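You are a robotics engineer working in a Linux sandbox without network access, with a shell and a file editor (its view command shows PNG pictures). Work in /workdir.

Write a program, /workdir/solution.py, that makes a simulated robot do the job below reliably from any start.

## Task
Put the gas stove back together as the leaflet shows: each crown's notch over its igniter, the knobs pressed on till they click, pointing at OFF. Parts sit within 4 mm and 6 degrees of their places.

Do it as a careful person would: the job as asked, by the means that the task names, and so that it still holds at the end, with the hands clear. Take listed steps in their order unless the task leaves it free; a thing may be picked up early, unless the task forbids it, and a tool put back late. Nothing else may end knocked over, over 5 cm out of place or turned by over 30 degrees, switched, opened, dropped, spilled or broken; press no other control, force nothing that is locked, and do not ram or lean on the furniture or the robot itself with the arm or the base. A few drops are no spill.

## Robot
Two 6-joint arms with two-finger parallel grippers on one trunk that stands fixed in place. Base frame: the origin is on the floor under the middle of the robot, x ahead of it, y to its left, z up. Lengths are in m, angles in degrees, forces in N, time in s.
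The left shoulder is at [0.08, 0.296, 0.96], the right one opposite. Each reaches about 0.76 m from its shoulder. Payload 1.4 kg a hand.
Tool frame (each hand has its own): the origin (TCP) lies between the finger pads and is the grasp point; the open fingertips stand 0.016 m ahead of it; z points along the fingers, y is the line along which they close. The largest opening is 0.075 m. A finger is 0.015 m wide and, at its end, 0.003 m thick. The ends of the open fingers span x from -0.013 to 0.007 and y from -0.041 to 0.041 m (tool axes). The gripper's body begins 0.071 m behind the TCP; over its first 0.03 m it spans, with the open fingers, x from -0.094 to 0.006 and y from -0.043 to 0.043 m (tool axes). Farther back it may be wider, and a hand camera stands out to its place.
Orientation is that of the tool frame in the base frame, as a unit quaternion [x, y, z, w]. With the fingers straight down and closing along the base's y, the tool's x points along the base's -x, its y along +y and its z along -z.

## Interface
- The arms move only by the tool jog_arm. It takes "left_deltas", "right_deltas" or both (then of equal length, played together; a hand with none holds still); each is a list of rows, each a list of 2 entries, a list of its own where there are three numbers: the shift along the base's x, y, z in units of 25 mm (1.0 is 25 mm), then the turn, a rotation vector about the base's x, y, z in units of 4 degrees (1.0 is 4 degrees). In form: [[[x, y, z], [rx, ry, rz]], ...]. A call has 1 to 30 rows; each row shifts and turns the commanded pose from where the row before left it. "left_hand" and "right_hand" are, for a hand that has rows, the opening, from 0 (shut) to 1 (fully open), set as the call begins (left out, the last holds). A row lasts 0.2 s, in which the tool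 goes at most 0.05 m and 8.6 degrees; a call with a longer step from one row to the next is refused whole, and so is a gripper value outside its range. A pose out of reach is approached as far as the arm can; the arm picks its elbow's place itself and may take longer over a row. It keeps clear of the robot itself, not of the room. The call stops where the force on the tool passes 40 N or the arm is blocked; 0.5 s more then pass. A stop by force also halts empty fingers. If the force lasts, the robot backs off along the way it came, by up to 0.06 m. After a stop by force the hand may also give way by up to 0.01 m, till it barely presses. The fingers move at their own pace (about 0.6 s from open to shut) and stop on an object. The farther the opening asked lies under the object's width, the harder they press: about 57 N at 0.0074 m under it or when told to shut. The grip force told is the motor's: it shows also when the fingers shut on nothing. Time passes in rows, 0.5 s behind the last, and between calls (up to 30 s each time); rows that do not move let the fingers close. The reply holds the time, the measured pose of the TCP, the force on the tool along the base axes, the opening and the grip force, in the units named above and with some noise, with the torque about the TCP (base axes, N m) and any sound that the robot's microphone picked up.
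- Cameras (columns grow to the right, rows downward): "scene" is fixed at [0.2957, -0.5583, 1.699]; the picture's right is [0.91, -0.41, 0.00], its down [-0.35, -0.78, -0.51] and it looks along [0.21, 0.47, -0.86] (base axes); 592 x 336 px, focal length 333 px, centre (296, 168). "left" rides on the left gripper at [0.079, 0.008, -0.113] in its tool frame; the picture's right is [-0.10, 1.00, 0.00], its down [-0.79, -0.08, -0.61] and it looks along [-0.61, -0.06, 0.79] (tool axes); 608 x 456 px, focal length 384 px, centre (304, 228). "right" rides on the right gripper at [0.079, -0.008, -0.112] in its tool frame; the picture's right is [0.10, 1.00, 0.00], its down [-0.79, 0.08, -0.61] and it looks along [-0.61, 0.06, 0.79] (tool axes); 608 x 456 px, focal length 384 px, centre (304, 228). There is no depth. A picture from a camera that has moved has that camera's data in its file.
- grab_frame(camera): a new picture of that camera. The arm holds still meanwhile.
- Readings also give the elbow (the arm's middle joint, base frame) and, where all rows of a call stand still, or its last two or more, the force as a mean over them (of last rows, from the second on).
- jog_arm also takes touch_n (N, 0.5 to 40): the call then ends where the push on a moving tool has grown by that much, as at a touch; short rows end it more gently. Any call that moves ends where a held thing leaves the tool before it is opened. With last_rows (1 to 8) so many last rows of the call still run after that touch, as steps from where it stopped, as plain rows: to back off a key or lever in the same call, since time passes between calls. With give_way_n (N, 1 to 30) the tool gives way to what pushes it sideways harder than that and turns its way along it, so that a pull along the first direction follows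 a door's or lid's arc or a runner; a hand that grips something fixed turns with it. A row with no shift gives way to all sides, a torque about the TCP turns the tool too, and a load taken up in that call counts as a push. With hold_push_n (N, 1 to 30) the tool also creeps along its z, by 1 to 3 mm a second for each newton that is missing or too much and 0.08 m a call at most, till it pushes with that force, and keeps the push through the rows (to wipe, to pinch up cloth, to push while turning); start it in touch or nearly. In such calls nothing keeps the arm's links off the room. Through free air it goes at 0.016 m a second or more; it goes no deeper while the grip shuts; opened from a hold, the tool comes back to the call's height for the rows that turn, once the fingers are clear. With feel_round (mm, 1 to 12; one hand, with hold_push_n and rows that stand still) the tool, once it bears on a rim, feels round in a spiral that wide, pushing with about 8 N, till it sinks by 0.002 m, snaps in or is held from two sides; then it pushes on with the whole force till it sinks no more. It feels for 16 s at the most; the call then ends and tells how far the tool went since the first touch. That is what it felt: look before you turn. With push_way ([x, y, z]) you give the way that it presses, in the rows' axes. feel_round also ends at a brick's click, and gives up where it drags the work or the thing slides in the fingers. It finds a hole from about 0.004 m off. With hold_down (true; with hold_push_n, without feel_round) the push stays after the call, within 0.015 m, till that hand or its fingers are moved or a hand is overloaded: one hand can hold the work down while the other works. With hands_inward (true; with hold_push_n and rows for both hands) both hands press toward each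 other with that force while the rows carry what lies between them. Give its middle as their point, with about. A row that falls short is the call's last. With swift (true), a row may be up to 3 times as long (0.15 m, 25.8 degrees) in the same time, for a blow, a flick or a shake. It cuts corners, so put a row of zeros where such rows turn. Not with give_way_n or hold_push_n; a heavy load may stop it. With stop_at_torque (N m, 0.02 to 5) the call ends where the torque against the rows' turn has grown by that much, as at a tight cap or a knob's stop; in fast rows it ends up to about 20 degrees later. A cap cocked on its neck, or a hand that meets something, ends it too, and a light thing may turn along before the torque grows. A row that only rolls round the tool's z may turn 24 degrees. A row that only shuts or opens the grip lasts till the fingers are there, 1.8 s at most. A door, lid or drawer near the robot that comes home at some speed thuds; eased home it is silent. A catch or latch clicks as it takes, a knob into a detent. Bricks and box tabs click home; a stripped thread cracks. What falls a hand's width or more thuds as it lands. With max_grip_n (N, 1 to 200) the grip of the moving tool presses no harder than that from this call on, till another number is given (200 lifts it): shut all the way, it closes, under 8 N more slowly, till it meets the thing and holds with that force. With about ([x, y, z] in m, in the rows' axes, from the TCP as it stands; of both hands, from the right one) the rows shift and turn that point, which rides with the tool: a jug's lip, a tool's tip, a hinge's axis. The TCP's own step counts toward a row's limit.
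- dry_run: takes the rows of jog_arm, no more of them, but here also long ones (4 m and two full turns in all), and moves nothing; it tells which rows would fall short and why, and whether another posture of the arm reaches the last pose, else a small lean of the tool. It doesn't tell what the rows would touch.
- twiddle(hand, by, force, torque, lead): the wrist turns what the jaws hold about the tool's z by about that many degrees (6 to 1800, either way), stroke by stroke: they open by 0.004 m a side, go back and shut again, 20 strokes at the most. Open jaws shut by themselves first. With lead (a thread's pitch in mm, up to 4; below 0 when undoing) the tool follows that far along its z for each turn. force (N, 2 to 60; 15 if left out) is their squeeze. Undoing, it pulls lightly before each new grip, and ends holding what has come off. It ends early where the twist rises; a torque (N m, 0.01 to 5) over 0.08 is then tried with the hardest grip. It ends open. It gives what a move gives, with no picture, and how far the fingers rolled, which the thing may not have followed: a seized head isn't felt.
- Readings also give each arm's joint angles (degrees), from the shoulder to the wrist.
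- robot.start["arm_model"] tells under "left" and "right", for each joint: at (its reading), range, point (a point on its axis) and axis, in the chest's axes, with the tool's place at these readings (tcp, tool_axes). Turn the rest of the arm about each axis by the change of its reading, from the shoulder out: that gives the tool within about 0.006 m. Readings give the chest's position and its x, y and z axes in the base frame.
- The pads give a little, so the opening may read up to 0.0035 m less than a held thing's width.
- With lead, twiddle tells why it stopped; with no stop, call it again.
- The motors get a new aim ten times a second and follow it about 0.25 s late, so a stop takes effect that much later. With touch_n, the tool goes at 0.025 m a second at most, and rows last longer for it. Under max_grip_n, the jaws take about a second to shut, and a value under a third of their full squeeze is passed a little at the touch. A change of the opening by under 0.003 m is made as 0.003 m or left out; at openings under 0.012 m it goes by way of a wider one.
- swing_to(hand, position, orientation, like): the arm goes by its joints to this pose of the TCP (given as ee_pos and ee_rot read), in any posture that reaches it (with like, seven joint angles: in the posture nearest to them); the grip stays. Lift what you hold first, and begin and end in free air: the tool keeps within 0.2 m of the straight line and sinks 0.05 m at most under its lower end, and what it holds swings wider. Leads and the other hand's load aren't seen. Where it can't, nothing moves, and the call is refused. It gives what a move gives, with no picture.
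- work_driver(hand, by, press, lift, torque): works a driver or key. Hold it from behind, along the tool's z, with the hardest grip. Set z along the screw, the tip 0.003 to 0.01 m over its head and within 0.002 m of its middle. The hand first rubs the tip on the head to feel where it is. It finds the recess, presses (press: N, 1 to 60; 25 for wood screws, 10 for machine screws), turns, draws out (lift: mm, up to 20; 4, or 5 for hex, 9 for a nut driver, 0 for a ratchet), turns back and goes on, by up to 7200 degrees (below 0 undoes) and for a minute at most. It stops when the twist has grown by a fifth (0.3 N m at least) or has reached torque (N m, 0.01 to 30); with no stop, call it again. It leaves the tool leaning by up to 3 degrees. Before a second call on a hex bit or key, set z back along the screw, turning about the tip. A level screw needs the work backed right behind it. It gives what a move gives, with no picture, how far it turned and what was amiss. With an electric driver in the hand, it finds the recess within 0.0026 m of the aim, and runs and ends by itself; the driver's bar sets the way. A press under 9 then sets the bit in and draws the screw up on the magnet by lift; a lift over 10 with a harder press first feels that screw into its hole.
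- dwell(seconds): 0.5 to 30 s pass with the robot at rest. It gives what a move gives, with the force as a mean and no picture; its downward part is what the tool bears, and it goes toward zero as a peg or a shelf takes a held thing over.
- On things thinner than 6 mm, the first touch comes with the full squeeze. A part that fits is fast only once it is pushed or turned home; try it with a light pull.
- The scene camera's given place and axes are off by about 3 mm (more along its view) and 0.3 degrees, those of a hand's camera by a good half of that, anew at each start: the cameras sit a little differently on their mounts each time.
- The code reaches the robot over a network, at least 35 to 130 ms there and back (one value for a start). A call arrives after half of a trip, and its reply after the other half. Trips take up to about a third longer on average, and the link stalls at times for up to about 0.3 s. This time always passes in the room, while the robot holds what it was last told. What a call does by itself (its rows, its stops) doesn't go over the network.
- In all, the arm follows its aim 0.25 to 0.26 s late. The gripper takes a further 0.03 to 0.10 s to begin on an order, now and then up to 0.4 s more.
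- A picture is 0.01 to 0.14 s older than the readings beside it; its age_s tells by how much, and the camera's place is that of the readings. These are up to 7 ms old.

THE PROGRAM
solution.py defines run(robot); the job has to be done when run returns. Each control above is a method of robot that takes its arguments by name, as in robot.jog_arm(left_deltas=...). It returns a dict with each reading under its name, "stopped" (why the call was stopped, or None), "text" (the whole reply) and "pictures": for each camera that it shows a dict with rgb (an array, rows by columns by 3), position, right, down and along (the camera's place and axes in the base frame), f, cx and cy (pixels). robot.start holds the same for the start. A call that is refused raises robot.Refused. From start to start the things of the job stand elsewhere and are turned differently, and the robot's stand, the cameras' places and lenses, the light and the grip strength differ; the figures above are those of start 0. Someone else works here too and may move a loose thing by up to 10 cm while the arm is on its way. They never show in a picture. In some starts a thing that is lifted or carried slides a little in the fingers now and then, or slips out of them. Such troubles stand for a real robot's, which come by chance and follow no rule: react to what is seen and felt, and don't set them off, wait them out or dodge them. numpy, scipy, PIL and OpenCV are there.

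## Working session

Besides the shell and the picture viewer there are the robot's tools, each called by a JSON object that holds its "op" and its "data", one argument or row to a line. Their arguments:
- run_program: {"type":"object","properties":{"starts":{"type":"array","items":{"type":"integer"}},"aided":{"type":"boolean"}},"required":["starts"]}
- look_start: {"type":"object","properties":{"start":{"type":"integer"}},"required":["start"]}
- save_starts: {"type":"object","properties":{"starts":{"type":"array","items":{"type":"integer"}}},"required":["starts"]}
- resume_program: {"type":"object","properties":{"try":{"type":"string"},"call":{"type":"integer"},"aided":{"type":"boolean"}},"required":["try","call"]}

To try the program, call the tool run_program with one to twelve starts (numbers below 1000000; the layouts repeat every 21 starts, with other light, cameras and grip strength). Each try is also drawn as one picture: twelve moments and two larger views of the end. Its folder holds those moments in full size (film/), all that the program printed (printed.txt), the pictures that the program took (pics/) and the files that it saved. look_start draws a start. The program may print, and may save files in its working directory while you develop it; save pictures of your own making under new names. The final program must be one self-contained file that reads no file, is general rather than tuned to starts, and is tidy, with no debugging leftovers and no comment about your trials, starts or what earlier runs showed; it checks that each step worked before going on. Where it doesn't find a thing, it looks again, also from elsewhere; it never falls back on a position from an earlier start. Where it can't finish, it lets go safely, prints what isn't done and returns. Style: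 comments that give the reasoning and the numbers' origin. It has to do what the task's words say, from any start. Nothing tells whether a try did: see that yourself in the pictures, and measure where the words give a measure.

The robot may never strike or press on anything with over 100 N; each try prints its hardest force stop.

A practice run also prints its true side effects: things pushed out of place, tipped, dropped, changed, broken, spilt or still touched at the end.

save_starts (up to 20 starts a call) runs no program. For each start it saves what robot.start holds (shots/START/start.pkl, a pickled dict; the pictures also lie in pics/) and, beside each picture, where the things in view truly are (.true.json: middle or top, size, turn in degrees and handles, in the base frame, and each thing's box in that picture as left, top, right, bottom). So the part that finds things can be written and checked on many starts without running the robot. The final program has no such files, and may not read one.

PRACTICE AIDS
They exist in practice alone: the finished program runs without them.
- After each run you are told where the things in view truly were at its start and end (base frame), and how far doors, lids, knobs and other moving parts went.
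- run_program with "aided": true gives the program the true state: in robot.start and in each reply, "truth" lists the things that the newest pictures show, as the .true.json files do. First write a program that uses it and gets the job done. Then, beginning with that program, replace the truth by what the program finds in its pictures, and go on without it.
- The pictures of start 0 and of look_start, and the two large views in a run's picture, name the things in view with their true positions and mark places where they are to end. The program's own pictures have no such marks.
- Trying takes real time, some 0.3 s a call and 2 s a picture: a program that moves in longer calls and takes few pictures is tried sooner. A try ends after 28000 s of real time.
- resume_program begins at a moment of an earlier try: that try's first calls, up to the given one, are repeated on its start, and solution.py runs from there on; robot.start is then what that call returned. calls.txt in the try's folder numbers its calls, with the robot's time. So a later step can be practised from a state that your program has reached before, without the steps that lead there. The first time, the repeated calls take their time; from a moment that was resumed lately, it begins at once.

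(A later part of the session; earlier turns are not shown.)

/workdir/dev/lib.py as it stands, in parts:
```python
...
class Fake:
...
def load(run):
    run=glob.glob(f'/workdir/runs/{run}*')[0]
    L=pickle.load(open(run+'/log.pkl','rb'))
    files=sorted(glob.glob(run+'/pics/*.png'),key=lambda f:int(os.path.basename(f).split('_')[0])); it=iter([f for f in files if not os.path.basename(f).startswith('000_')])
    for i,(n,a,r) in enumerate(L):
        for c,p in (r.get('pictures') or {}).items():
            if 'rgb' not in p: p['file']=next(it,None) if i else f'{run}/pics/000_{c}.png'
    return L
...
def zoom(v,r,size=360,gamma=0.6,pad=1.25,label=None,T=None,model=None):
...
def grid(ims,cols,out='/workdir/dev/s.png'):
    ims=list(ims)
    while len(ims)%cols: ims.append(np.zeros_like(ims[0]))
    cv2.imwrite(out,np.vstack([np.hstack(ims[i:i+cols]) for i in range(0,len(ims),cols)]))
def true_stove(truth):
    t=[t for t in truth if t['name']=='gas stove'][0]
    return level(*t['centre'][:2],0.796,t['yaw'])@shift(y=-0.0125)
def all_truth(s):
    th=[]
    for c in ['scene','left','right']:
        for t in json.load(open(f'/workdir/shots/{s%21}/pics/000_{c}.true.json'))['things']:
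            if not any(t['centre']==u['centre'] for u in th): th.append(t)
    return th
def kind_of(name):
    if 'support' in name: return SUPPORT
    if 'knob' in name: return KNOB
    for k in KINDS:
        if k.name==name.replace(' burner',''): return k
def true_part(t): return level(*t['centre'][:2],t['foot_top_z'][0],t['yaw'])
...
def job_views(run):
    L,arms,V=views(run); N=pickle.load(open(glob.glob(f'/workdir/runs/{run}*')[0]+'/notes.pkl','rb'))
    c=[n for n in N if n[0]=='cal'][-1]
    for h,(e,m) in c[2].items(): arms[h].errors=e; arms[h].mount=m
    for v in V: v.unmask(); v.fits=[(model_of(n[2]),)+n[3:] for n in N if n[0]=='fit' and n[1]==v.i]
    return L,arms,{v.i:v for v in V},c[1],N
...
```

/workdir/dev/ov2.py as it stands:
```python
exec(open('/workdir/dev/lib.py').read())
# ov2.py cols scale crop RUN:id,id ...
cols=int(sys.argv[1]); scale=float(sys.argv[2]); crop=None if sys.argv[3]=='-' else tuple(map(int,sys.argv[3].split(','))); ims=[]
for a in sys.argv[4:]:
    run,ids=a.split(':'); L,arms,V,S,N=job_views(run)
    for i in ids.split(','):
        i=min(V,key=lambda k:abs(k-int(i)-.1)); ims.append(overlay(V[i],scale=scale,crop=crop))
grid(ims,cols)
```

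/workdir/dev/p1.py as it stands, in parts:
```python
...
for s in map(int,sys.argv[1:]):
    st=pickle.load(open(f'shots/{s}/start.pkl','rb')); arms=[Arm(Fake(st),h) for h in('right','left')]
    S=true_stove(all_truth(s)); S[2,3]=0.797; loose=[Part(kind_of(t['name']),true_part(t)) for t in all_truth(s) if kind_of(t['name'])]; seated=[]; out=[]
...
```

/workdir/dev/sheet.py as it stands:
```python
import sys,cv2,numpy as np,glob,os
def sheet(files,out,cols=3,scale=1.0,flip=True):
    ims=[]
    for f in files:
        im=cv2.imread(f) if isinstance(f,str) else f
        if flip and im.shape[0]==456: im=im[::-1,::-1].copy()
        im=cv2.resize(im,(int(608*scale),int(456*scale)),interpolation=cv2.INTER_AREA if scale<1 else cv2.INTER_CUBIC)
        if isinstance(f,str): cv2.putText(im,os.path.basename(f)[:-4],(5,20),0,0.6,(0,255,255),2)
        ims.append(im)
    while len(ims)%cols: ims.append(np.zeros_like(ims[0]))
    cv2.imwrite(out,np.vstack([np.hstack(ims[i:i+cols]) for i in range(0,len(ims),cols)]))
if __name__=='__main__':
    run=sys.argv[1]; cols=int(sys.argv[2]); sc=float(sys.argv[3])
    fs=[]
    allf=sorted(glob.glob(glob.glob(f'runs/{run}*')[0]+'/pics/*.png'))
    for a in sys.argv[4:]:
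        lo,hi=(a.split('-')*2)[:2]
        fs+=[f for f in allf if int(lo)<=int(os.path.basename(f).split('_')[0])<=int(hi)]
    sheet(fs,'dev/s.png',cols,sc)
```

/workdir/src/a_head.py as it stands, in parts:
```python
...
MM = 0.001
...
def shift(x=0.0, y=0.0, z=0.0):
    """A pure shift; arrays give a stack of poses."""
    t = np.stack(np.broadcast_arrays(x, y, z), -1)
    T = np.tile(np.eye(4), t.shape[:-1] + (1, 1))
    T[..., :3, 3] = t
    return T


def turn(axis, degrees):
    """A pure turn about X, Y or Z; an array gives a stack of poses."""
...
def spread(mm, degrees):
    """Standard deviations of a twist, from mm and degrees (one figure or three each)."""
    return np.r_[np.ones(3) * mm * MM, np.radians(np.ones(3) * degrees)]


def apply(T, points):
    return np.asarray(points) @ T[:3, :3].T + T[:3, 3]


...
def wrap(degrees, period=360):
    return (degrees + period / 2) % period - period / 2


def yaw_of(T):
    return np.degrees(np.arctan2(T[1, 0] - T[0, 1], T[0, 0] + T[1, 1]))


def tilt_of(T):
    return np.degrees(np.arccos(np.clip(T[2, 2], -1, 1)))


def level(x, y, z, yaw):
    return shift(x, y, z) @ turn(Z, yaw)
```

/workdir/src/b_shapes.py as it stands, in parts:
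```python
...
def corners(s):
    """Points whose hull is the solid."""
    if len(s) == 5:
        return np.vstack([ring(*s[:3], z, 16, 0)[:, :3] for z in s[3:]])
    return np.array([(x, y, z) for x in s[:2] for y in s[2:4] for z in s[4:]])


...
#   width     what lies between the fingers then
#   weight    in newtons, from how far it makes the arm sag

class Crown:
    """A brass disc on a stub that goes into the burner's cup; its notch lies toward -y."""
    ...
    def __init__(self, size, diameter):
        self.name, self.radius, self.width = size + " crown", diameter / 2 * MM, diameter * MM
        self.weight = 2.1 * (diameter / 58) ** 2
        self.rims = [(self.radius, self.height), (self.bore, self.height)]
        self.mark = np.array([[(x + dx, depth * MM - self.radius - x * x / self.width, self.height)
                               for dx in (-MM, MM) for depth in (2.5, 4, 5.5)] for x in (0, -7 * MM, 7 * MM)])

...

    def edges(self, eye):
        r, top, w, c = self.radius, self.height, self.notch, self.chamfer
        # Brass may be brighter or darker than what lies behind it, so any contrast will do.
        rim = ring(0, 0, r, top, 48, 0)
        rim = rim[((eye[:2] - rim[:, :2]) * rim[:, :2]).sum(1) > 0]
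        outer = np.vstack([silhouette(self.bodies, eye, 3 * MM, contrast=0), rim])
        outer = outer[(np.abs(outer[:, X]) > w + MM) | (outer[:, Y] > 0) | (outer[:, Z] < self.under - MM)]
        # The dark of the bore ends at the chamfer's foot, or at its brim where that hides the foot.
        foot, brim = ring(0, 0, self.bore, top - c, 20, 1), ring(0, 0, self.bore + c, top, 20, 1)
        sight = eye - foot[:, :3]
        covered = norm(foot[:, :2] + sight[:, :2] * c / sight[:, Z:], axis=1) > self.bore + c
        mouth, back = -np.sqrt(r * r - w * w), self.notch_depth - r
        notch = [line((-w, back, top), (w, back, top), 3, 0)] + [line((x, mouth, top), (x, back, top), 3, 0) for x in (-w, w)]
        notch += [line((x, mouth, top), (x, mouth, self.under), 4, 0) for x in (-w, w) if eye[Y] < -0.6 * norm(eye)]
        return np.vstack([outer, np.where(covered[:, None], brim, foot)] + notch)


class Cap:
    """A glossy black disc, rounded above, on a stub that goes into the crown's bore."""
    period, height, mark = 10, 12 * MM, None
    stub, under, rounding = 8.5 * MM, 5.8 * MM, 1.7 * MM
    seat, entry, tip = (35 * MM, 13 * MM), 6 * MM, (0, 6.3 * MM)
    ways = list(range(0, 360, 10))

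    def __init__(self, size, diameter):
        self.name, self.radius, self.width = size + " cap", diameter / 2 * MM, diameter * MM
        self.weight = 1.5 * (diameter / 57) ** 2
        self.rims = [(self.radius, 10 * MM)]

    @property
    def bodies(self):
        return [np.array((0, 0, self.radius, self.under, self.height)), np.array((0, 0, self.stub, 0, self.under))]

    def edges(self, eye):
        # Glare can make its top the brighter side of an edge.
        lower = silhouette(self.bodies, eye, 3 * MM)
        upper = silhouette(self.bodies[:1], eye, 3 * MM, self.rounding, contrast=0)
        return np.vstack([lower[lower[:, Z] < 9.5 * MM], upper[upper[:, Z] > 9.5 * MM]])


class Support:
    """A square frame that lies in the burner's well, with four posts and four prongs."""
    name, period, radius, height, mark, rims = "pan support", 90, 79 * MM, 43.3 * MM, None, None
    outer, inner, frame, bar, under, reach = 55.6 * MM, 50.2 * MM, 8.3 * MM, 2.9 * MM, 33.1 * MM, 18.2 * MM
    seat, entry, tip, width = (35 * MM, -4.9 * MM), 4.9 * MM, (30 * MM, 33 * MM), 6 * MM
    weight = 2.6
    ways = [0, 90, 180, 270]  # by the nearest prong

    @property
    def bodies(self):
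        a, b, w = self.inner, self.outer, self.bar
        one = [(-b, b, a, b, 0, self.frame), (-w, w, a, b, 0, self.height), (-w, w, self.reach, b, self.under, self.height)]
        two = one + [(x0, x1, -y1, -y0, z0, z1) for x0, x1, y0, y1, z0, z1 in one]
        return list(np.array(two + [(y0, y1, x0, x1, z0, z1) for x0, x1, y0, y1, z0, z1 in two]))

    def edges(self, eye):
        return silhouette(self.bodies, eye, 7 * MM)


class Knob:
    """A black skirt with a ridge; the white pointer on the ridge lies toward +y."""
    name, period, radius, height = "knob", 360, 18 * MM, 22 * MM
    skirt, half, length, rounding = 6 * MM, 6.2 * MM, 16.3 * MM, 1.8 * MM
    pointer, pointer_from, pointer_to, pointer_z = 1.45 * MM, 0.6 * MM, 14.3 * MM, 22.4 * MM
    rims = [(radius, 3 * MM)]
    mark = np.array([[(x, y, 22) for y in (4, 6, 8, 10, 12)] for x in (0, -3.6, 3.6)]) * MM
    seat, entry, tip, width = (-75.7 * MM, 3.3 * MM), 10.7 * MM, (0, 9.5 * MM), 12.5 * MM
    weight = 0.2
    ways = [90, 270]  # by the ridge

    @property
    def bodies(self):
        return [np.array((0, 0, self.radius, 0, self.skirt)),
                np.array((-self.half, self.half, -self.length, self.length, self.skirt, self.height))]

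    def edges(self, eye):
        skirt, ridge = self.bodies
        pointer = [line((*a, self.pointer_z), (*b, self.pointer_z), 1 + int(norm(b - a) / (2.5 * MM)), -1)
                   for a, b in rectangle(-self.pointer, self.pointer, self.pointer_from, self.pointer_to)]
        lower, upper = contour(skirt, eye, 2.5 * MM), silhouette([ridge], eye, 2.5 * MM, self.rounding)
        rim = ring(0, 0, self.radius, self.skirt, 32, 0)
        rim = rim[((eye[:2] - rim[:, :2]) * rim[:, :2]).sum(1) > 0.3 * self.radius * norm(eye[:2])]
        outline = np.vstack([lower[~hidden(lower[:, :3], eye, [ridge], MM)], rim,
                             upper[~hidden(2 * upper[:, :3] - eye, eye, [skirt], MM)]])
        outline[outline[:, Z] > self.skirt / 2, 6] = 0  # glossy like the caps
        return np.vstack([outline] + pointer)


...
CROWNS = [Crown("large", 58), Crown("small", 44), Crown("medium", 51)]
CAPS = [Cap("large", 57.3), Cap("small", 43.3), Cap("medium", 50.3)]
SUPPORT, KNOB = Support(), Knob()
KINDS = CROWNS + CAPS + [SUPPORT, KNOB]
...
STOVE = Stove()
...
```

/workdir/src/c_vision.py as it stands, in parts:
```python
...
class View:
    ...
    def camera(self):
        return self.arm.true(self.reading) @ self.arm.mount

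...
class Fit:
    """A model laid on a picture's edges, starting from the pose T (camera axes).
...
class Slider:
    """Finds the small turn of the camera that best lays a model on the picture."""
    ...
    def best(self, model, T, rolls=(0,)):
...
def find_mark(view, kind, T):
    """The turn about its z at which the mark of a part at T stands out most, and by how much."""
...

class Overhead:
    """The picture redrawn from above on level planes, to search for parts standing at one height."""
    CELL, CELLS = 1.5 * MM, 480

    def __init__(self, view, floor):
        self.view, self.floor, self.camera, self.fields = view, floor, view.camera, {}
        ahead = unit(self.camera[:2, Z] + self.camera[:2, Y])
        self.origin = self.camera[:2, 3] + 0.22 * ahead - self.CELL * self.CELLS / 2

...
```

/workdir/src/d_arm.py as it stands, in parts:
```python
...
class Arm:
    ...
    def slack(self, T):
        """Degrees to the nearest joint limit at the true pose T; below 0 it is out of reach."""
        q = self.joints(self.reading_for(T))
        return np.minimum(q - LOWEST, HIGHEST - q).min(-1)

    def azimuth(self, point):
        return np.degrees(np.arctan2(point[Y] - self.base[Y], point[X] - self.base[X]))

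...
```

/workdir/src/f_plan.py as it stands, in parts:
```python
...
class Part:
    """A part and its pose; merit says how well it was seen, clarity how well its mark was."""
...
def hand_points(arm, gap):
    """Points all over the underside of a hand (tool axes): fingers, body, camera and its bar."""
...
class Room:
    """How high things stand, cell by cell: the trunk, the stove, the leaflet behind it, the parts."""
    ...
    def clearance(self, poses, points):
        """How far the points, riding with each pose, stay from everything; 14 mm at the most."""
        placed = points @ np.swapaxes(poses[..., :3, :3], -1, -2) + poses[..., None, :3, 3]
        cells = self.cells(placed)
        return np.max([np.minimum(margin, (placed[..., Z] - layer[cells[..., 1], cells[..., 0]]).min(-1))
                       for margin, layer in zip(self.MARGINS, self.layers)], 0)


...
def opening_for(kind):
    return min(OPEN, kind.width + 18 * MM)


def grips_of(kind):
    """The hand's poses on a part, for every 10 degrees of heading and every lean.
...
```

View /workdir/start0/pics/000_scene.png

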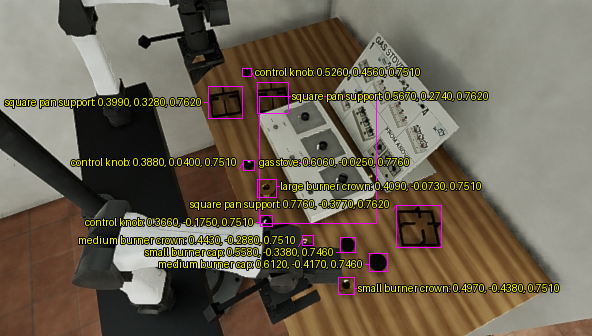

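```bash
cd /workdir; grep -n "" runs/014_start12/trace.txt | grep -E "^\S*\[(8[5-9][0-9])\]" | cut -d: -f2- | cut -c1-170; python3 - <<'E'
exec(open('/workdir/dev/lib.py').read())
L=load('014_start12')
for i in range(866,880):
    n,a,r=L[i]
    if n!='jog_arm': continue
    h='left' if 'left_deltas' in a else 'right'
    print(i,h,len(a[h+'_deltas']),{k:v for k,v in a.items() if 'deltas' not in k},np.round(np.sum([d for d,w in a[h+'_deltas']],0)*25,1),r['t'],r[h+'_ee_pos'],r[h+'_force'],r[h+'_finger_gap'],r['stopped'],{k:v for k,v in r.items() if not k.startswith(('left','right','chest','text','t','pictures','stopped'))})
E
```

```text
[850]   lower -1.1 calls 6 (0.6 -0.2 -1.1 | -0.0 -0.1 -0.2) F [ 0.5 -0.1 -0.9]
[851]   refit True 0.89 (-0.1 0.0 -0.1 | 0.1 0.1 0.1)
[851]   stove 0.83 66 (0.1 0.9 -0.2 | 0.2 -0.2 0.2)
[851]   aim: part off (0.2 0.8 18.7 | -0.0 -0.3 0.0)
[856]   lower -0.8 calls 5 (-0.4 0.1 -0.8 | -0.3 0.2 0.0) F [ 0.3 -0.3 -0.1]
[867]   lower 7.2 calls 11 (-0.3 0.0 7.2 | 0.2 -0.1 0.0) F [-4.6  0.6  0.9]
[868]   refit True 0.91 (0.1 -0.2 0.1 | 0.0 0.1 -0.2)
[868]   stove 0.85 53 (0.7 0.8 -0.7 | 0.2 -0.1 0.2)
[868]   aim: part off (-0.4 0.5 2.8 | 0.2 -0.1 -0.1)
[869]   press 14 F [ 2.2 -0.2 13.9] (0.9 -0.0 -4.3 | -0.0 -0.7 -0.0)
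[870]   heard snap F [-0.5 -0.3 20.3]
[870]   press 20 F [-0.5 -0.3 20.3] (-0.4 -0.3 -2.7 | -0.0 -0.1 -0.0)
[871]   press 1 F [-6.6 -0.7  5.6] (-0.2 0.4 2.7 | 0.0 0.1 0.0)
[872]   press 1 F [-7.5 -1.   3.9] (-0.0 -0.0 0.3 | 0.0 -0.0 0.0)
[874]   !! play stopped in row 1 (right hand): the force on the tool passed its limit at 40 N (the readings are from after the stop); the commanded pose is now the measur
[875]   rise (-0.7 0.1 31.6 | 0.0 0.6 0.0)
[877]   stove 0.84 44 (-0.8 0.5 0.0 | 0.4 0.1 0.4)
[877]   refit True 0.90 (0.3 0.2 -2.6 | -0.8 -0.1 0.5)
[877] check knob True (-0.2 -0.2 0.2 | -0.7 0.2 0.4) aimed (-0.5 -0.4 2.8 | 0.1 0.2 -0.1)
[877] == mount knob 1
[880] pick left lean 50 (525.4 297.6 745.9 | 0.0 0.0 -16.7) clarity 2.75 q [-14.  53.  84.  40. -50. -85.]
[882]   refit True 0.89 (1.0 -0.9 -2.6 | 0.4 0.2 -1.2)
[889]   lower -0.7 calls 7 (-0.3 0.3 -0.7 | -0.2 0.1 0.4) F [-0.3  0.1  0.6]
[890]   refit True 0.74 (-0.1 0.2 0.4 | 0.2 0.0 1.4)
[892]   lower -1.0 calls 2 (0.1 -0.3 -1.0 | -0.2 -0.2 -0.4) F [-2.1  0.7  0.8]
[895]   rise (-1.6 -0.3 24.6 | 0.2 0.4 0.1)
[896]   refit True 0.78 (-0.6 -0.2 -0.5 | 0.2 -0.1 0.4)
[896] picked (-0.6 0.1 0.5 | 0.3 0.1 0.8) gap 0.012
[896] insert q [-52.  60.  58.  25. -36. -38.]
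[899]   refit True 0.55 (0.9 0.2 0.1 | 0.7 -0.3 -0.5)
[899]   refit True 0.65 (0.3 -2.8 0.7 | -0.4 -0.2 -0.7)
[899]   stove 0.93 42 (2.1 -2.0 2.6 | -0.1 -0.5 0.2)
[899]   aim: part off (1.3 1.4 33.3 | -0.6 -0.4 -1.2)
866 right 4 {} [-0.9 -0.4 -5.5] 1382.7 [0.4998, -0.2541, 0.8255] [0.0, 0.2, 7.6] 0.0122 None {}
867 right 6 {} [ 2.4  1.1 23.8] 1384.5 [0.4993, -0.2543, 0.8286] [-4.6, 0.6, 0.9] 0.0122 None {}
869 right 20 {'hold_push_n': 14, 'push_way': [0, 0, -1]} [0. 0. 0.] 1389.2 [0.5002, -0.2543, 0.8244] [2.2, -0.2, 13.9] 0.0122 None {}
870 right 20 {'hold_push_n': 20, 'push_way': [0, 0, -1]} [0. 0. 0.] 1393.8 [0.4998, -0.2546, 0.8217] [-0.5, -0.3, 20.3] 0.0122 None {'heard': 'snap'}
871 right 20 {'hold_push_n': 1, 'push_way': [0, 0, -1]} [0. 0. 0.] 1398.3 [0.4996, -0.2542, 0.8244] [-6.6, -0.7, 5.6] 0.0122 None {}
872 right 20 {'hold_push_n': 1, 'push_way': [0, 0, -1]} [0. 0. 0.] 1402.9 [0.4996, -0.2542, 0.8247] [-7.5, -1.0, 3.9] 0.0122 None {}
873 right 2 {} [-0.1 -0.1 -0.7] 1403.8 [0.4997, -0.2541, 0.8247] [-4.5, -0.5, 5.2] 0.0122 None {}
874 right 4 {'right_hand': 0.40666666666666673} [0. 0. 0.] 1404.7 [0.5009, -0.2538, 0.8235] [0.5, -0.5, 0.3] 0.0301 stopped in row 1 (right hand): the force on the tool passed its limit at 40 N (the readings are from after the stop); the commanded pose is now the measured one {'stops so far': '1, the hardest at 40 N'}
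875 right 7 {} [ 0.1  0.  37. ] 1406.6 [0.5003, -0.2537, 0.8551] [-1.5, 0.1, -1.4] 0.0301 None {'stops so far': '1, the hardest at 40 N'}
876 right 8 {'right_hand': 1.0} [ 12.9   0.8 -23.2] 1409.2 [0.5145, -0.2529, 0.8381] [-1.4, -0.6, -0.2] 0.0748 None {'stops so far': '1, the hardest at 40 N'}
878 right 21 {} [-245.7 -195.5  138.9] 1414.2 [0.2697, -0.4485, 0.9736] [0.8, -0.2, 0.2] 0.0748 None {'stops so far': '1, the hardest at 40 N'}
879 left 20 {'left_hand': 1.0} [ 253.4 -149.1 -145.1] 1418.8 [0.5127, 0.3041, 0.8361] [0.4, -0.8, 1.7] 0.075 None {'stops so far': '1, the hardest at 40 N'}
```

```bash
cd /workdir; awk '/== mount pan support/{c++} c>=1' runs/014_start7/trace.txt | grep -vE "refit|stove" | cut -c1-150 | head -90
```

```text
[362] == mount pan support 0
[366] pick left lean 30 (604.7 358.6 745.7 | 0.0 0.0 34.6) clarity 0.00 q [  2.  49.  79.  26. -16. -29.]
[374]   lower -0.6 calls 6 (-0.3 0.1 -0.6 | 0.0 0.1 -0.2) F [-1.9  0.3  0.5]
[377]   lower -0.9 calls 2 (-0.1 0.1 -0.9 | -0.0 -0.0 -0.1) F [-2.3 -0.2 -0.2]
[380]   rise (-2.5 0.2 22.9 | -0.0 1.1 -0.0)
[381] picked (0.1 0.4 1.4 | -0.1 -0.4 0.1) gap 0.0055
[381] insert q [-19.  55.  56.  40.  -9. -15.]
[383]   aim: part off (3.0 6.3 27.5 | -1.0 0.1 0.5)
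[387]   lower -0.3 calls 4 (-0.4 -0.3 -0.3 | -0.1 -0.2 -0.0) F [ 1.7  0.2 -1.9]
[388]   aim: part off (0.4 0.5 12.9 | 0.2 -0.1 0.1)
[396]   lower -0.6 calls 8 (0.6 -0.3 -0.6 | 0.0 -0.0 -0.2) F [-2.8  0.7 -2.3]
[403]   lower 10.0 calls 7 (0.9 -0.1 10.0 | -0.1 -0.1 -0.1) F [-3.7  0.7 -2.4]
[404]   aim: part off (0.1 -1.7 5.2 | -1.0 0.4 -0.5)
[406]   aim: part off (-4.7 2.4 12.9 | 0.1 1.5 0.0)
[409]   lower -0.9 calls 3 (-0.2 -0.0 -0.9 | -0.0 -0.1 -0.0) F [ 3.7 -1.6 -2.6]
[410]   aim: part off (-1.6 0.6 13.0 | 0.2 -0.2 -0.0)
[419]   lower 0.8 calls 9 (-0.5 0.8 0.8 | 0.0 0.2 0.1) F [-2.4  1.2 -2.7]
[425]   lower 14.5 calls 6 (0.3 -0.4 14.5 | 0.1 0.4 -0.2) F [ 9.7 -3.3 -2.9]
[426]   aim: part off (-2.8 -0.4 8.7 | 0.4 0.9 -0.1)
[428]   aim: part off (-2.9 -1.3 17.2 | -0.3 0.4 -0.5)
[432]   lower -0.0 calls 4 (-0.5 0.3 -0.0 | 0.1 0.0 0.1) F [ 1.  -1.3 -1.7]
[433]   aim: part off (1.7 0.5 14.3 | 0.3 0.1 0.2)
[436]   lower 0.6 calls 3 (-0.2 0.0 0.6 | -0.0 -0.1 -0.0) F [-1.2  0.6 -1.8]
[443]   lower 10.6 calls 7 (2.3 -0.4 10.6 | 0.1 -0.4 0.0) F [-0.1 -0.6 -2.9]
[444]   aim: part off (4.6 0.6 5.7 | 0.3 -0.5 0.1)
[446]   aim: part off (-4.9 0.8 13.6 | 0.3 1.2 -0.2)
[452]   lower -0.7 calls 6 (0.2 0.1 -0.7 | -0.0 -0.3 0.0) F [ 2.3 -1.  -2.4]
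[453]   aim: part off (1.0 1.9 13.4 | -0.1 -0.3 -0.2)
[459]   lower -1.1 calls 6 (-0.3 0.4 -1.1 | -0.1 -0.1 -0.1) F [ 0.5 -0.7 -2.3]
[466]   lower 9.6 calls 7 (0.9 -0.1 9.6 | 0.4 -0.3 0.0) F [-1.   0.6 -2.5]
[467]   aim: part off (0.6 3.5 4.7 | 1.5 0.2 0.1)
[469]   aim: part off (-5.0 -1.7 16.4 | -0.3 1.7 -0.1)
[474]   lower -0.6 calls 5 (-0.9 0.3 -0.6 | -0.2 -0.1 0.1) F [ 0.2  0.2 -2.4]
[475]   aim: part off (-0.1 0.0 13.1 | -0.3 0.0 0.3)
[480]   lower 0.4 calls 5 (-0.4 0.3 0.4 | 0.1 -0.1 0.0) F [ 0.1 -0.2 -2. ]
[488]   lower 9.6 calls 8 (1.7 -0.7 9.6 | -0.2 -0.2 -0.1) F [ 0.6 -0.6 -1.6]
[489]   aim: part off (1.3 -4.3 4.8 | -1.7 0.6 -0.3)
[491]   aim: part off (-3.8 0.1 16.8 | -0.1 1.0 -0.5)
[494]   lower -0.4 calls 3 (0.1 0.5 -0.4 | -0.2 -0.0 0.0) F [ 1.6 -0.9 -2.4]
[495]   aim: part off (-4.1 0.5 13.4 | -0.0 0.0 -0.0)
[503]   lower 2.9 calls 8 (-0.3 -0.2 2.9 | -0.0 0.1 -0.0) F [-0.6  0.1 -2. ]
[510]   lower 10.9 calls 7 (-0.5 0.1 10.9 | 0.1 0.3 -0.1) F [ 1.1 -0.1 -1.9]
[511]   aim: part off (-4.8 -0.0 5.4 | 0.3 0.8 -0.1)
[513]   aim: part off (-2.0 -1.1 20.9 | 0.2 0.5 -0.2)
[519]   lower -0.8 calls 6 (0.0 0.1 -0.8 | 0.2 0.1 0.0) F [-2.7  1.3 -2. ]
[520]   aim: part off (4.1 0.5 13.3 | 0.2 0.1 0.3)
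[522]   lower -0.7 calls 2 (-0.0 0.2 -0.7 | -0.1 0.2 0.2) F [ 1.2 -0.1 -2.1]
[529]   lower 10.4 calls 7 (0.5 -0.2 10.4 | -0.1 -0.0 -0.0) F [-0.6  1.  -2.7]
[530]   aim: part off (4.8 0.0 5.7 | 0.2 -0.4 -0.1)
```

```bash
cd /workdir; cat > dev/p2.py <<'E'
exec(open('/workdir/dev/lib.py').read())
for s in range(21):
    st=pickle.load(open(f'shots/{s}/start.pkl','rb')); arms=[Arm(Fake(st),h) for h in('right','left')]
    S=true_stove(all_truth(s)); S[2,3]=0.797; loose=[Part(kind_of(t['name']),true_part(t)) for t in all_truth(s) if kind_of(t['name'])]
    for p in loose:
        k=p.kind; G=grips_of(k)[np.array(k.ways)//10]; best=[]
        for A in arms:
            H=p.T@G; R=Room(S,[q for q in loose if q is not p and KINDS.index(q.kind)>=KINDS.index(k)])
            sl=np.minimum(A.slack(H),A.slack(shift(z=.035)@H)); cl=R.clearance(H,hand_points(A,opening_for(k)))
            best.append(np.where(cl>.003,sl,-99).max())
        if max(best)<22: print(s,k.name,p.T[:3,3].round(3),round(yaw_of(p.T)),np.round(best))
    print(s,len(loose),'stove',S[:2,3].round(3),round(yaw_of(S)),end=' | ')
    for k in (CROWNS[1],CAPS[1],SUPPORT,KNOB):
        G=grips_of(k); goal=S@shift(0,*k.seat); b=[]
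        for A in arms:
            H=goal@G[np.array(k.ways)//10]; P=hand_points(A,opening_for(k)); cl=Room(S,[]).clearance(H,P[P[:,2]<-.015])
            b.append(np.where(cl>.003,np.minimum(A.slack(H),A.slack(shift(z=.035)@H)),-99).max())
        print(k.name,np.round(b),end=' ')
    print()
E
python3 dev/p2.py
```

```text
0 pan support [ 0.776 -0.377  0.74 ] 156 [-20. -20.]
0 12 stove [ 0.594 -0.025] -89 | small crown [36. 24.] small cap [34. 23.] pan support [38. 21.] knob [58. 49.] 
1 pan support [ 0.721 -0.502  0.74 ] -5 [ 20. -20.]
1 12 stove [ 0.583 -0.072] -98 | small crown [49. 12.] small cap [48. 10.] pan support [47. 15.] knob [56. 48.] 
2 12 stove [ 0.584 -0.022] -89 | small crown [39. 30.] small cap [38. 28.] pan support [41. 26.] knob [59. 52.] 
3 pan support [ 0.685 -0.39   0.74 ] 134 [  9. -20.]
3 12 stove [ 0.589 -0.027] -82 | small crown [38. 27.] small cap [36. 26.] pan support [44. 14.] knob [64. 41.] 
4 12 stove [ 0.582 -0.049] -91 | small crown [45. 23.] small cap [44. 21.] pan support [47. 19.] knob [60. 48.] 
5 12 stove [ 0.591 -0.031] -91 | small crown [39. 24.] small cap [37. 22.] pan support [39. 22.] knob [58. 51.] 
6 12 stove [ 0.586 -0.004] -92 | small crown [35. 33.] small cap [34. 32.] pan support [33. 34.] knob [53. 56.] 
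7 12 stove [0.586 0.003] -90 | small crown [33. 34.] small cap [32. 33.] pan support [32. 34.] knob [55. 55.] 
8 12 stove [ 0.644 -0.064] -90 | small crown [ 20. -20.] small cap [ 18. -20.] pan support [ 26. -20.] knob [57. 22.] 
9 12 stove [ 0.6   -0.005] -96 | small crown [30. 26.] small cap [28. 24.] pan support [24. 31.] knob [50. 59.] 
10 pan support [0.759 0.266 0.74 ] 160 [-20.  10.]
10 12 stove [ 0.653 -0.06 ] -86 | small crown [ 12. -20.] small cap [ 10. -20.] pan support [ 23. -20.] knob [56. 11.] 
11 12 stove [ 0.601 -0.013] -91 | small crown [31. 24.] small cap [29. 22.] pan support [31. 24.] knob [55. 53.] 
12 12 stove [ 0.576 -0.12 ] -90 | small crown [ 57. -20.] small cap [ 56. -20.] pan support [ 61. -20.] knob [64. 21.] 
13 12 stove [ 0.591 -0.016] -95 | small crown [36. 27.] small cap [35. 26.] pan support [32. 30.] knob [52. 58.] 
14 12 stove [ 0.586 -0.094] -96 | small crown [51. -2.] small cap [50. -6.] pan support [52. -6.] knob [61. 39.] 
15 12 stove [ 0.606 -0.025] -92 | small crown [31. 17.] small cap [30. 15.] pan support [31. 18.] knob [56. 50.] 
16 12 stove [ 0.606 -0.   ] -89 | small crown [25. 25.] small cap [23. 24.] pan support [26. 24.] knob [55. 53.] 
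17 12 stove [ 0.563 -0.066] -92 | small crown [55. 27.] small cap [53. 25.] pan support [55. 21.] knob [63. 49.] 
18 12 stove [ 0.558 -0.047] -92 | small crown [53. 34.] small cap [52. 33.] pan support [53. 30.] knob [61. 52.] 
19 12 stove [ 0.598 -0.032] -84 | small crown [35. 21.] small cap [34. 19.] pan support [41.  9.] knob [63. 40.] 
20 12 stove [ 0.568 -0.124] -90 | small crown [60. -9.] small cap [ 58. -12.] pan support [ 64. -20.] knob [64. 22.] 
```

```bash
cd /workdir; cat > dev/p3.py <<'E'
exec(open('/workdir/dev/lib.py').read())
LEANS=np.array([40,45,50,55,60,65])
for s,h,xy in ((0,'right',(0.776,-0.377)),(3,'right',(0.685,-0.39)),(10,'left',(0.759,0.266))):
    st=pickle.load(open(f'shots/{s}/start.pkl','rb')); A=Arm(Fake(st),h)
    S=true_stove(all_truth(s)); S[2,3]=0.797; loose=[Part(kind_of(t['name']),true_part(t)) for t in all_truth(s) if kind_of(t['name'])]
    p=min(loose,key=lambda p:norm(p.T[:2,3]-xy)); R=Room(S,[q for q in loose if q is not p and q.kind in(SUPPORT,KNOB)])
    for tip in ((30,33),(42,33)):
        SUPPORT.tip=np.array(tip)*MM
        G=grips_of(SUPPORT)[np.array(SUPPORT.ways)//10]; H=p.T@G
        sl=np.minimum(A.slack(H),A.slack(shift(z=.035)@H)); cl=R.clearance(H,hand_points(A,opening_for(SUPPORT)))
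        for w in range(4):
            if sl[w].max()>-19: print(s,tip,'heading %.0f az %.0f'%(wrap(yaw_of(p.T)+90*w),A.azimuth(p.T[:3,3])),'slack',sl[w].round(),'clear',(cl[w]*1000).round())
print(A.base, [ (t['name'],t['centre']) for t in all_truth(0)])
E
python3 dev/p3.py
```

```text
0 (30, 33) heading -24 az -6 slack [-20. -20. -20.   7.  20.  27.] clear [14. 14. 14. 14. 14.  7.]
0 (42, 33) heading -24 az -6 slack [-20. -20.  -0.  16.  26.  33.] clear [14. 14. 14. 14. 14.  7.]
3 (30, 33) heading -46 az -8 slack [ 9. 21. 30. 37. 44. 41.] clear [ 12.   0. -15. -30. -44. -59.]
3 (30, 33) heading 44 az -8 slack [-20. -20.   0.  11.  19.  26.] clear [14. 14. 14. 14. 14.  8.]
3 (42, 33) heading -46 az -8 slack [16. 26. 34. 41. 43. 40.] clear [  9.  -2. -15. -30. -44. -59.]
3 (42, 33) heading 44 az -8 slack [-20. -12.   5.  14.  21.  27.] clear [14. 14. 14. 14. 14.  8.]
10 (30, 33) heading -20 az -3 slack [-20. -20.  10.  23.  31.  38.] clear [14. 14. 14. 14. 14.  8.]
10 (42, 33) heading -20 az -3 slack [-20.   2.  18.  29.  37.  43.] clear [14. 14. 14. 14. 14.  8.]
[0.0599 0.2999 0.9597] [('gas stove', [0.606, -0.025, 0.776]), ('large burner crown', [0.409, -0.073, 0.751]), ('large burner cap', [0.351, -0.289, 0.746]), ('square pan support', [0.567, 0.274, 0.762]), ('small burner crown', [0.497, -0.438, 0.751]), ('small burner cap', [0.558, -0.338, 0.746]), ('square pan support', [0.399, 0.328, 0.762]), ('medium burner crown', [0.443, -0.288, 0.751]), ('medium burner cap', [0.612, -0.417, 0.746]), ('square pan support', [0.776, -0.377, 0.762]), ('control knob', [0.388, 0.04, 0.751]), ('control knob', [0.366, -0.175, 0.751]), ('control knob', [0.526, 0.456, 0.751])]
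```

```bash
cd /workdir; tail -22 runs/014_start10/trace.txt | cut -c1-160; echo; grep -n -B12 -A8 "leaves\|left the\|slip" runs/014_start6/trace.txt | cut -c1-170 | head -60; cat runs/014_start10/printed.txt | tail -5;  python3 - <<'E'
exec(open('/workdir/dev/lib.py').read())
for r in ('014_start10','014_start6'):
    L=load(r); print(r,[i for i,(n,a,_) in enumerate(L) if n=='grab_frame'][-70:]); print([(i,x[2]['stopped']) for i,x in enumerate(L) if x[2].get('stopped')])
E
```

```text
[71]   aim: part off (0.6 0.6 17.1 | -0.2 -0.4 -0.0)
[72]   lower 0.3 calls 1 (-0.4 0.0 0.3 | -0.2 -0.0 -0.1) F [-0.6  0.1 -1.8]
[80]   lower 6.1 calls 8 (0.7 -0.5 6.1 | -0.2 -0.4 -0.1) F [ 1.6 -0.5 -1.7]
[81]   refit True 0.75 (0.1 0.5 -0.7 | 1.4 -0.8 -0.0)
[81]   stove 0.62 188 (1.6 -0.4 1.1 | 0.3 0.0 0.2)
[81]   aim: part off (1.6 1.2 0.2 | 0.0 -2.1 -0.1)
[84]   rise (-0.3 1.1 32.3 | 0.4 0.8 0.1)
[86]   stove 0.75 209 (2.0 -1.2 -0.1 | 0.1 0.2 0.1)
[86]   refit True 0.87 (-0.7 -1.5 -0.7 | -1.8 0.9 -0.6)
[86] check large crown True (-0.8 0.5 -0.6 | 0.1 -0.2 -0.7) aimed (-0.2 2.0 0.2 | 1.8 -1.1 -0.1)
[86] == mount medium crown 2
[90] pick right lean 50 (430.8 -312.0 744.2 | 0.0 0.0 22.1) clarity 0.73 q [ -18.   44.  102.   46.  -49. -106.]
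[92]   refit True 0.78 (-0.6 -0.5 -2.3 | 0.0 0.2 0.6)
[100]   lower -1.5 calls 8 (0.3 -0.2 -1.5 | 0.0 0.1 -0.1) F [-1.9  0.3  1. ]
[101]   refit True 0.75 (-0.0 -0.3 0.2 | -0.0 0.2 0.5)
[101]   lower 0.3 calls 0 (0.1 0.0 0.3 | 0.1 -0.0 -0.6) F [-1.9  0.3  1. ]
[104]   rise (-1.1 0.6 25.7 | 0.3 0.3 0.1)
[105]   refit True 0.68 (0.2 -0.1 0.2 | 0.1 0.3 0.2)
[105] picked (0.2 -0.1 -0.1 | 0.0 0.3 0.8) gap 0.0503
[105] insert q [16. 69. 43. 26. 31. 30.]
[106]   !! play stopped in row 4 (right hand): the held thing left the tool; the commanded pose is now the measured one []
[109]   rise (-0.8 0.2 34.4 | 0.2 0.2 0.1)

227-[480]   refit True 0.56 (-0.1 0.0 0.1 | -0.0 0.0 0.0)
228-[480]   stove 0.89 56 (-0.2 0.4 0.7 | 0.2 0.3 0.2)
229-[480]   aim: part off (-1.7 1.6 0.4 | 0.1 0.2 0.3)
230-[483]   rise (-2.7 0.7 31.2 | 0.5 0.9 0.0)
231-[485]   stove 0.67 124 (-1.2 -0.7 0.0 | -0.1 0.2 0.2)
232-[485]   refit True 0.51 (-1.1 0.2 0.8 | -0.2 0.2 -0.7)
233-[485] check pan support False (-1.8 -2.8 1.3 | -0.5 0.3 89.6) aimed (-1.6 -1.7 0.4 | -0.1 0.3 90.3)
234-[485] pick left lean 35 (627.5 129.1 799.7 | -0.1 0.5 -3.0) clarity 0.00 q [-19.  49.  69.  29.  -9. -13.]
235-[487]   refit True 0.63 (0.3 -0.7 -1.4 | 0.1 -0.5 0.6)
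236-[493]   lower -0.4 calls 6 (0.1 0.3 -0.4 | 0.0 0.0 0.3) F [ 0.8 -0.2  0.2]
237-[494]   refit True 0.62 (0.6 -0.4 -0.3 | 0.1 -0.1 0.0)
238-[496]   lower 0.1 calls 2 (0.1 0.6 0.1 | -0.0 -0.1 -0.1) F [-0.4  0.4  0.4]
239:[499]   !! play stopped in row 6 (left hand): the held thing left the tool; the commanded pose is now the measured one []
240-[499]   rise (8.6 -2.4 41.1 | -0.9 -2.8 0.1)
241-[502]   rise (-1.1 -0.4 31.7 | 0.2 0.5 -0.1)
242-[513] pick left lean 30 (397.3 373.4 746.3 | 0.0 0.0 85.9) clarity 0.00 q [ 17.  11. 142.  -1.  10.  18.]
243-[515]   refit True 0.87 (-0.7 -1.0 -4.8 | 0.5 -0.6 0.3)
244-[522]   lower -0.4 calls 7 (-0.6 -0.2 -0.4 | -0.2 0.1 -0.1) F [ 0.  -0.7 -0.2]
245-[523]   refit True 0.89 (0.1 -0.1 -0.3 | 0.1 -0.0 -0.0)
246-[526]   lower 0.2 calls 3 (0.4 0.4 0.2 | 0.2 -0.1 0.1) F [ 0.6 -0.6  0.9]
247-[529]   rise (-1.9 -1.4 25.4 | -0.2 0.8 -0.1)
The medium crown slipped out.
Not done: no medium crown was found
014_start10 [3, 5, 7, 9, 11, 13, 15, 17, 19, 21, 23, 26, 28, 30, 32, 34, 36, 38, 40, 42, 44, 46, 48, 50, 60, 66, 68, 71, 81, 86, 90, 92, 101, 105, 107, 111, 113, 115, 117, 119, 121, 123, 125, 127, 130, 132, 134, 136, 138, 140, 142, 144, 146, 148, 151, 153, 155, 157, 159, 161, 163, 165, 167, 169, 172, 174, 176, 178, 180]
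[(106, 'stopped in row 4 (right hand): the held thing left the tool; the commanded pose is now the measured one')]
014_start6 [202, 215, 220, 222, 226, 234, 239, 241, 247, 263, 265, 272, 288, 293, 296, 298, 306, 316, 318, 325, 338, 343, 345, 347, 354, 362, 365, 370, 386, 391, 395, 397, 403, 412, 414, 420, 436, 441, 443, 450, 456, 458, 466, 480, 485, 487, 494, 500, 504, 506, 509, 511, 513, 515, 523, 530, 533, 537, 544, 546, 550, 558, 560, 563, 571, 573, 577, 585, 587, 592]
[(499, 'stopped in row 6 (left hand): the held thing left the tool; the commanded pose is now the measured one'), (562, 'stopped in row 5 (left hand): the arm was blocked; the commanded pose is now the measured one')]
```

```bash
cd /workdir; python3 dev/ov2.py 3 0.7 - 014_start10:107,111,113,115 014_start6:500,504
```

```text
(no output)
```

View /workdir/dev/s.png

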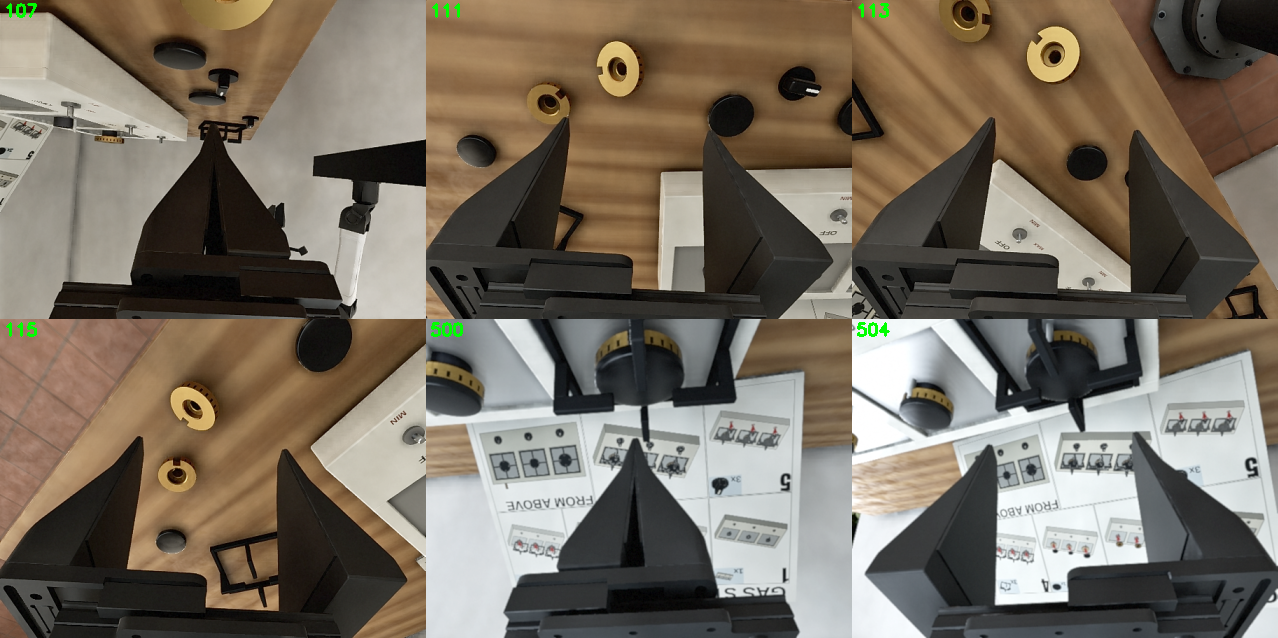

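```bash
cd /workdir; cp -r src dev/src_before_recovery; python3 - <<'E'
import re
p='src/b_shapes.py'; s=open(p).read()
s=s.replace("""#   weight    in newtons, from how far it makes the arm sag
""","""#   weight    in newtons, from how far it makes the arm sag
#   aslant    the tilt at which it may lie after a fall
""")
s=s.replace("""        self.weight = 2.1 * (diameter / 58) ** 2
""","""        self.weight = 2.1 * (diameter / 58) ** 2
        self.aslant = np.degrees(np.arctan2(self.under, self.radius - self.stub))  # on its stub and its rim
""")
s=s.replace("period, height, mark = 10, 12 * MM, None","period, height, mark, aslant = 10, 12 * MM, None, 18")
s=s.replace("    weight = 2.6\n","    weight, aslant = 2.6, 14\n").replace("    weight = 0.2\n","    weight, aslant = 0.2, 22\n")
s=s.replace("""outer, inner, frame, bar, under, reach = 55.6 * MM, 50.2 * MM,""","""outer, inner, frame, bar, under, reach = 55.8 * MM, 50.4 * MM,""")
s=s.replace('''    def edges(self, eye):
        flat = []
''','''    def brims(self, column, eye):
        """The strips of deck that hide, from this eye, the foot of what lies in a well."""
        x, y, a, b = self.columns[column], self.burner_y, self.well, self.well + 8 * MM
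        strips = [((x - b, x - a, y - b, y + b), eye[X] < x - a), ((x + a, x + b, y - b, y + b), eye[X] > x + a),
                  ((x - b, x + b, y - b, y - a), eye[Y] < y - a)]
        return [np.array((*strip, -self.well_depth, 0)) for strip, between in strips if between]

    def edges(self, eye):
        flat = []
''')
open(p,'w').write(s)
p='src/c_vision.py'; s=open(p).read()
s=s.replace('''class Overhead:''','''def fit_fallen(view, kind, places):
    """Fits a part that has come to rest within some 5 cm of one of these places, upright or aslant."""
    points = np.vstack([corners(s) for s in kind.bodies])
    tilts = [np.eye(4)] + [turn(Z, way) @ turn(Y, kind.aslant) @ turn(Z, -way) for way in range(0, 360, 30)]
    rests = [shift(z=-apply(tilt, points)[:, Z].min()) @ tilt for tilt in tilts]
    yaws = np.arange(0, kind.period, kind.period / 8) if kind in (SUPPORT, KNOB) else [0]
    slider, back, sigma = Slider(view, 80), inv(view.camera), spread(8, 10)
    tried = [slider.best(kind, back @ place @ rest @ turn(Z, yaw)) for place in places for rest in rests for yaw in yaws]
    tried.sort(key=lambda entry: -entry[0])
    fits = []
    for _, T in tried[:16]:
        fit, clarity = Fit(view, kind, T, sigma, (12, 8, 5, 3)), 0
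        if kind.mark is not None:
            degrees, clarity = find_mark(view, kind, fit.T)
            fit.T = fit.T @ turn(Z, degrees)
        fits.append(Fit(view, kind, fit.T, sigma, (5, 3, 2.5, 2)))
        fits[-1].clarity = clarity
    return max(fits, key=lambda fit: fit.share * min(1, fit.in_view / 0.6))


class Overhead:''')
open(p,'w').write(s)
E
cat > dev/v1.py <<'E'
exec(open('/workdir/dev/lib.py').read())
def f(T): return '(%.1f %.1f %.1f | tilt %.1f toward %.0f yaw %.0f)'%(*(T[:3,3]*1000),tilt_of(T),np.degrees(np.arctan2(T[1,2],T[0,2])),yaw_of(T))
ims=[]
L,arms,V,S,N=job_views('014_start10')
for i in (111,113,115,117):
    for kind,xy in ((CROWNS[2],(0.425,-0.305)),(CROWNS[2],(0.36,-0.2)),(CAPS[2],(0.36,-0.2))):
        t=time.time(); r=fit_fallen(V[i],kind,[shift(*xy,S[2,3]-STOVE.height)]); print(i,kind.name,xy,'%.2f %.2f %.2f'%(r.share,r.in_view,r.clarity),f(V[i].camera@r.T),'%.1fs'%(time.time()-t))
        if xy[0]>.4: ims.append(zoom(V[i],r,300))
L,arms,V,S,N=job_views('014_start6')
for i in (485,500,504,506):
    t=time.time(); r=fit_fallen(V[i],SUPPORT,[level(0.635,0.125,z,7) for z in (S[2,3],S[2,3]-STOVE.height)]); print(i,'%.2f %.2f'%(r.share,r.in_view),f(inv(S@shift(STOVE.columns[0],*SUPPORT.seat))@V[i].camera@r.T),'%.1fs'%(time.time()-t)); ims.append(zoom(V[i],r,300))
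grid(ims,4)
E
python3 dev/v1.py
```

```text
111 medium crown (0.425, -0.305) 0.82 1.00 1.41 (429.9 -321.4 747.6 | tilt 33.7 toward -101 yaw 11) 0.3s
111 medium crown (0.36, -0.2) 0.17 1.00 0.02 (403.9 -177.6 763.5 | tilt 39.9 toward 64 yaw -9) 0.3s
111 medium cap (0.36, -0.2) 0.13 1.00 0.00 (383.7 -169.7 772.7 | tilt 4.7 toward 65 yaw 4) 0.3s
113 medium crown (0.425, -0.305) 0.68 1.00 1.79 (432.1 -337.9 745.1 | tilt 19.0 toward 119 yaw 7) 0.3s
113 medium crown (0.36, -0.2) 0.64 1.00 0.02 (329.4 -157.8 788.2 | tilt 44.6 toward 91 yaw 154) 0.4s
113 medium cap (0.36, -0.2) 0.38 1.00 0.00 (336.5 -154.1 788.2 | tilt 25.3 toward 75 yaw 2) 0.3s
115 medium crown (0.425, -0.305) 0.85 1.00 1.23 (430.5 -322.5 746.9 | tilt 33.6 toward -101 yaw 11) 0.3s
115 medium crown (0.36, -0.2) 0.27 0.28 0.10 (425.0 -206.5 751.4 | tilt 35.5 toward -105 yaw 90) 0.1s
115 medium cap (0.36, -0.2) 0.00 0.00 0.00 (297.8 -188.3 758.3 | tilt 14.1 toward -8 yaw -6) 0.0s
117 medium crown (0.425, -0.305) 0.82 1.00 1.06 (432.1 -322.1 746.3 | tilt 33.8 toward -102 yaw 11) 0.3s
117 medium crown (0.36, -0.2) 0.27 1.00 2.17 (398.6 -157.8 776.4 | tilt 26.2 toward 5 yaw 115) 0.3s
117 medium cap (0.36, -0.2) 0.43 1.00 0.00 (409.1 -156.3 778.7 | tilt 21.0 toward 41 yaw 7) 0.3s
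485 0.50 0.98 (-1.9 1.4 -1.5 | tilt 1.5 toward 121 yaw 179) 2.7s
500 0.67 0.70 (-2.9 -6.7 5.2 | tilt 0.2 toward 91 yaw 179) 2.6s
504 0.71 0.71 (-4.3 -6.0 5.3 | tilt 0.6 toward 82 yaw 89) 2.2s
506 0.55 0.86 (-2.5 -6.5 4.5 | tilt 0.5 toward -34 yaw 179) 2.3s
```

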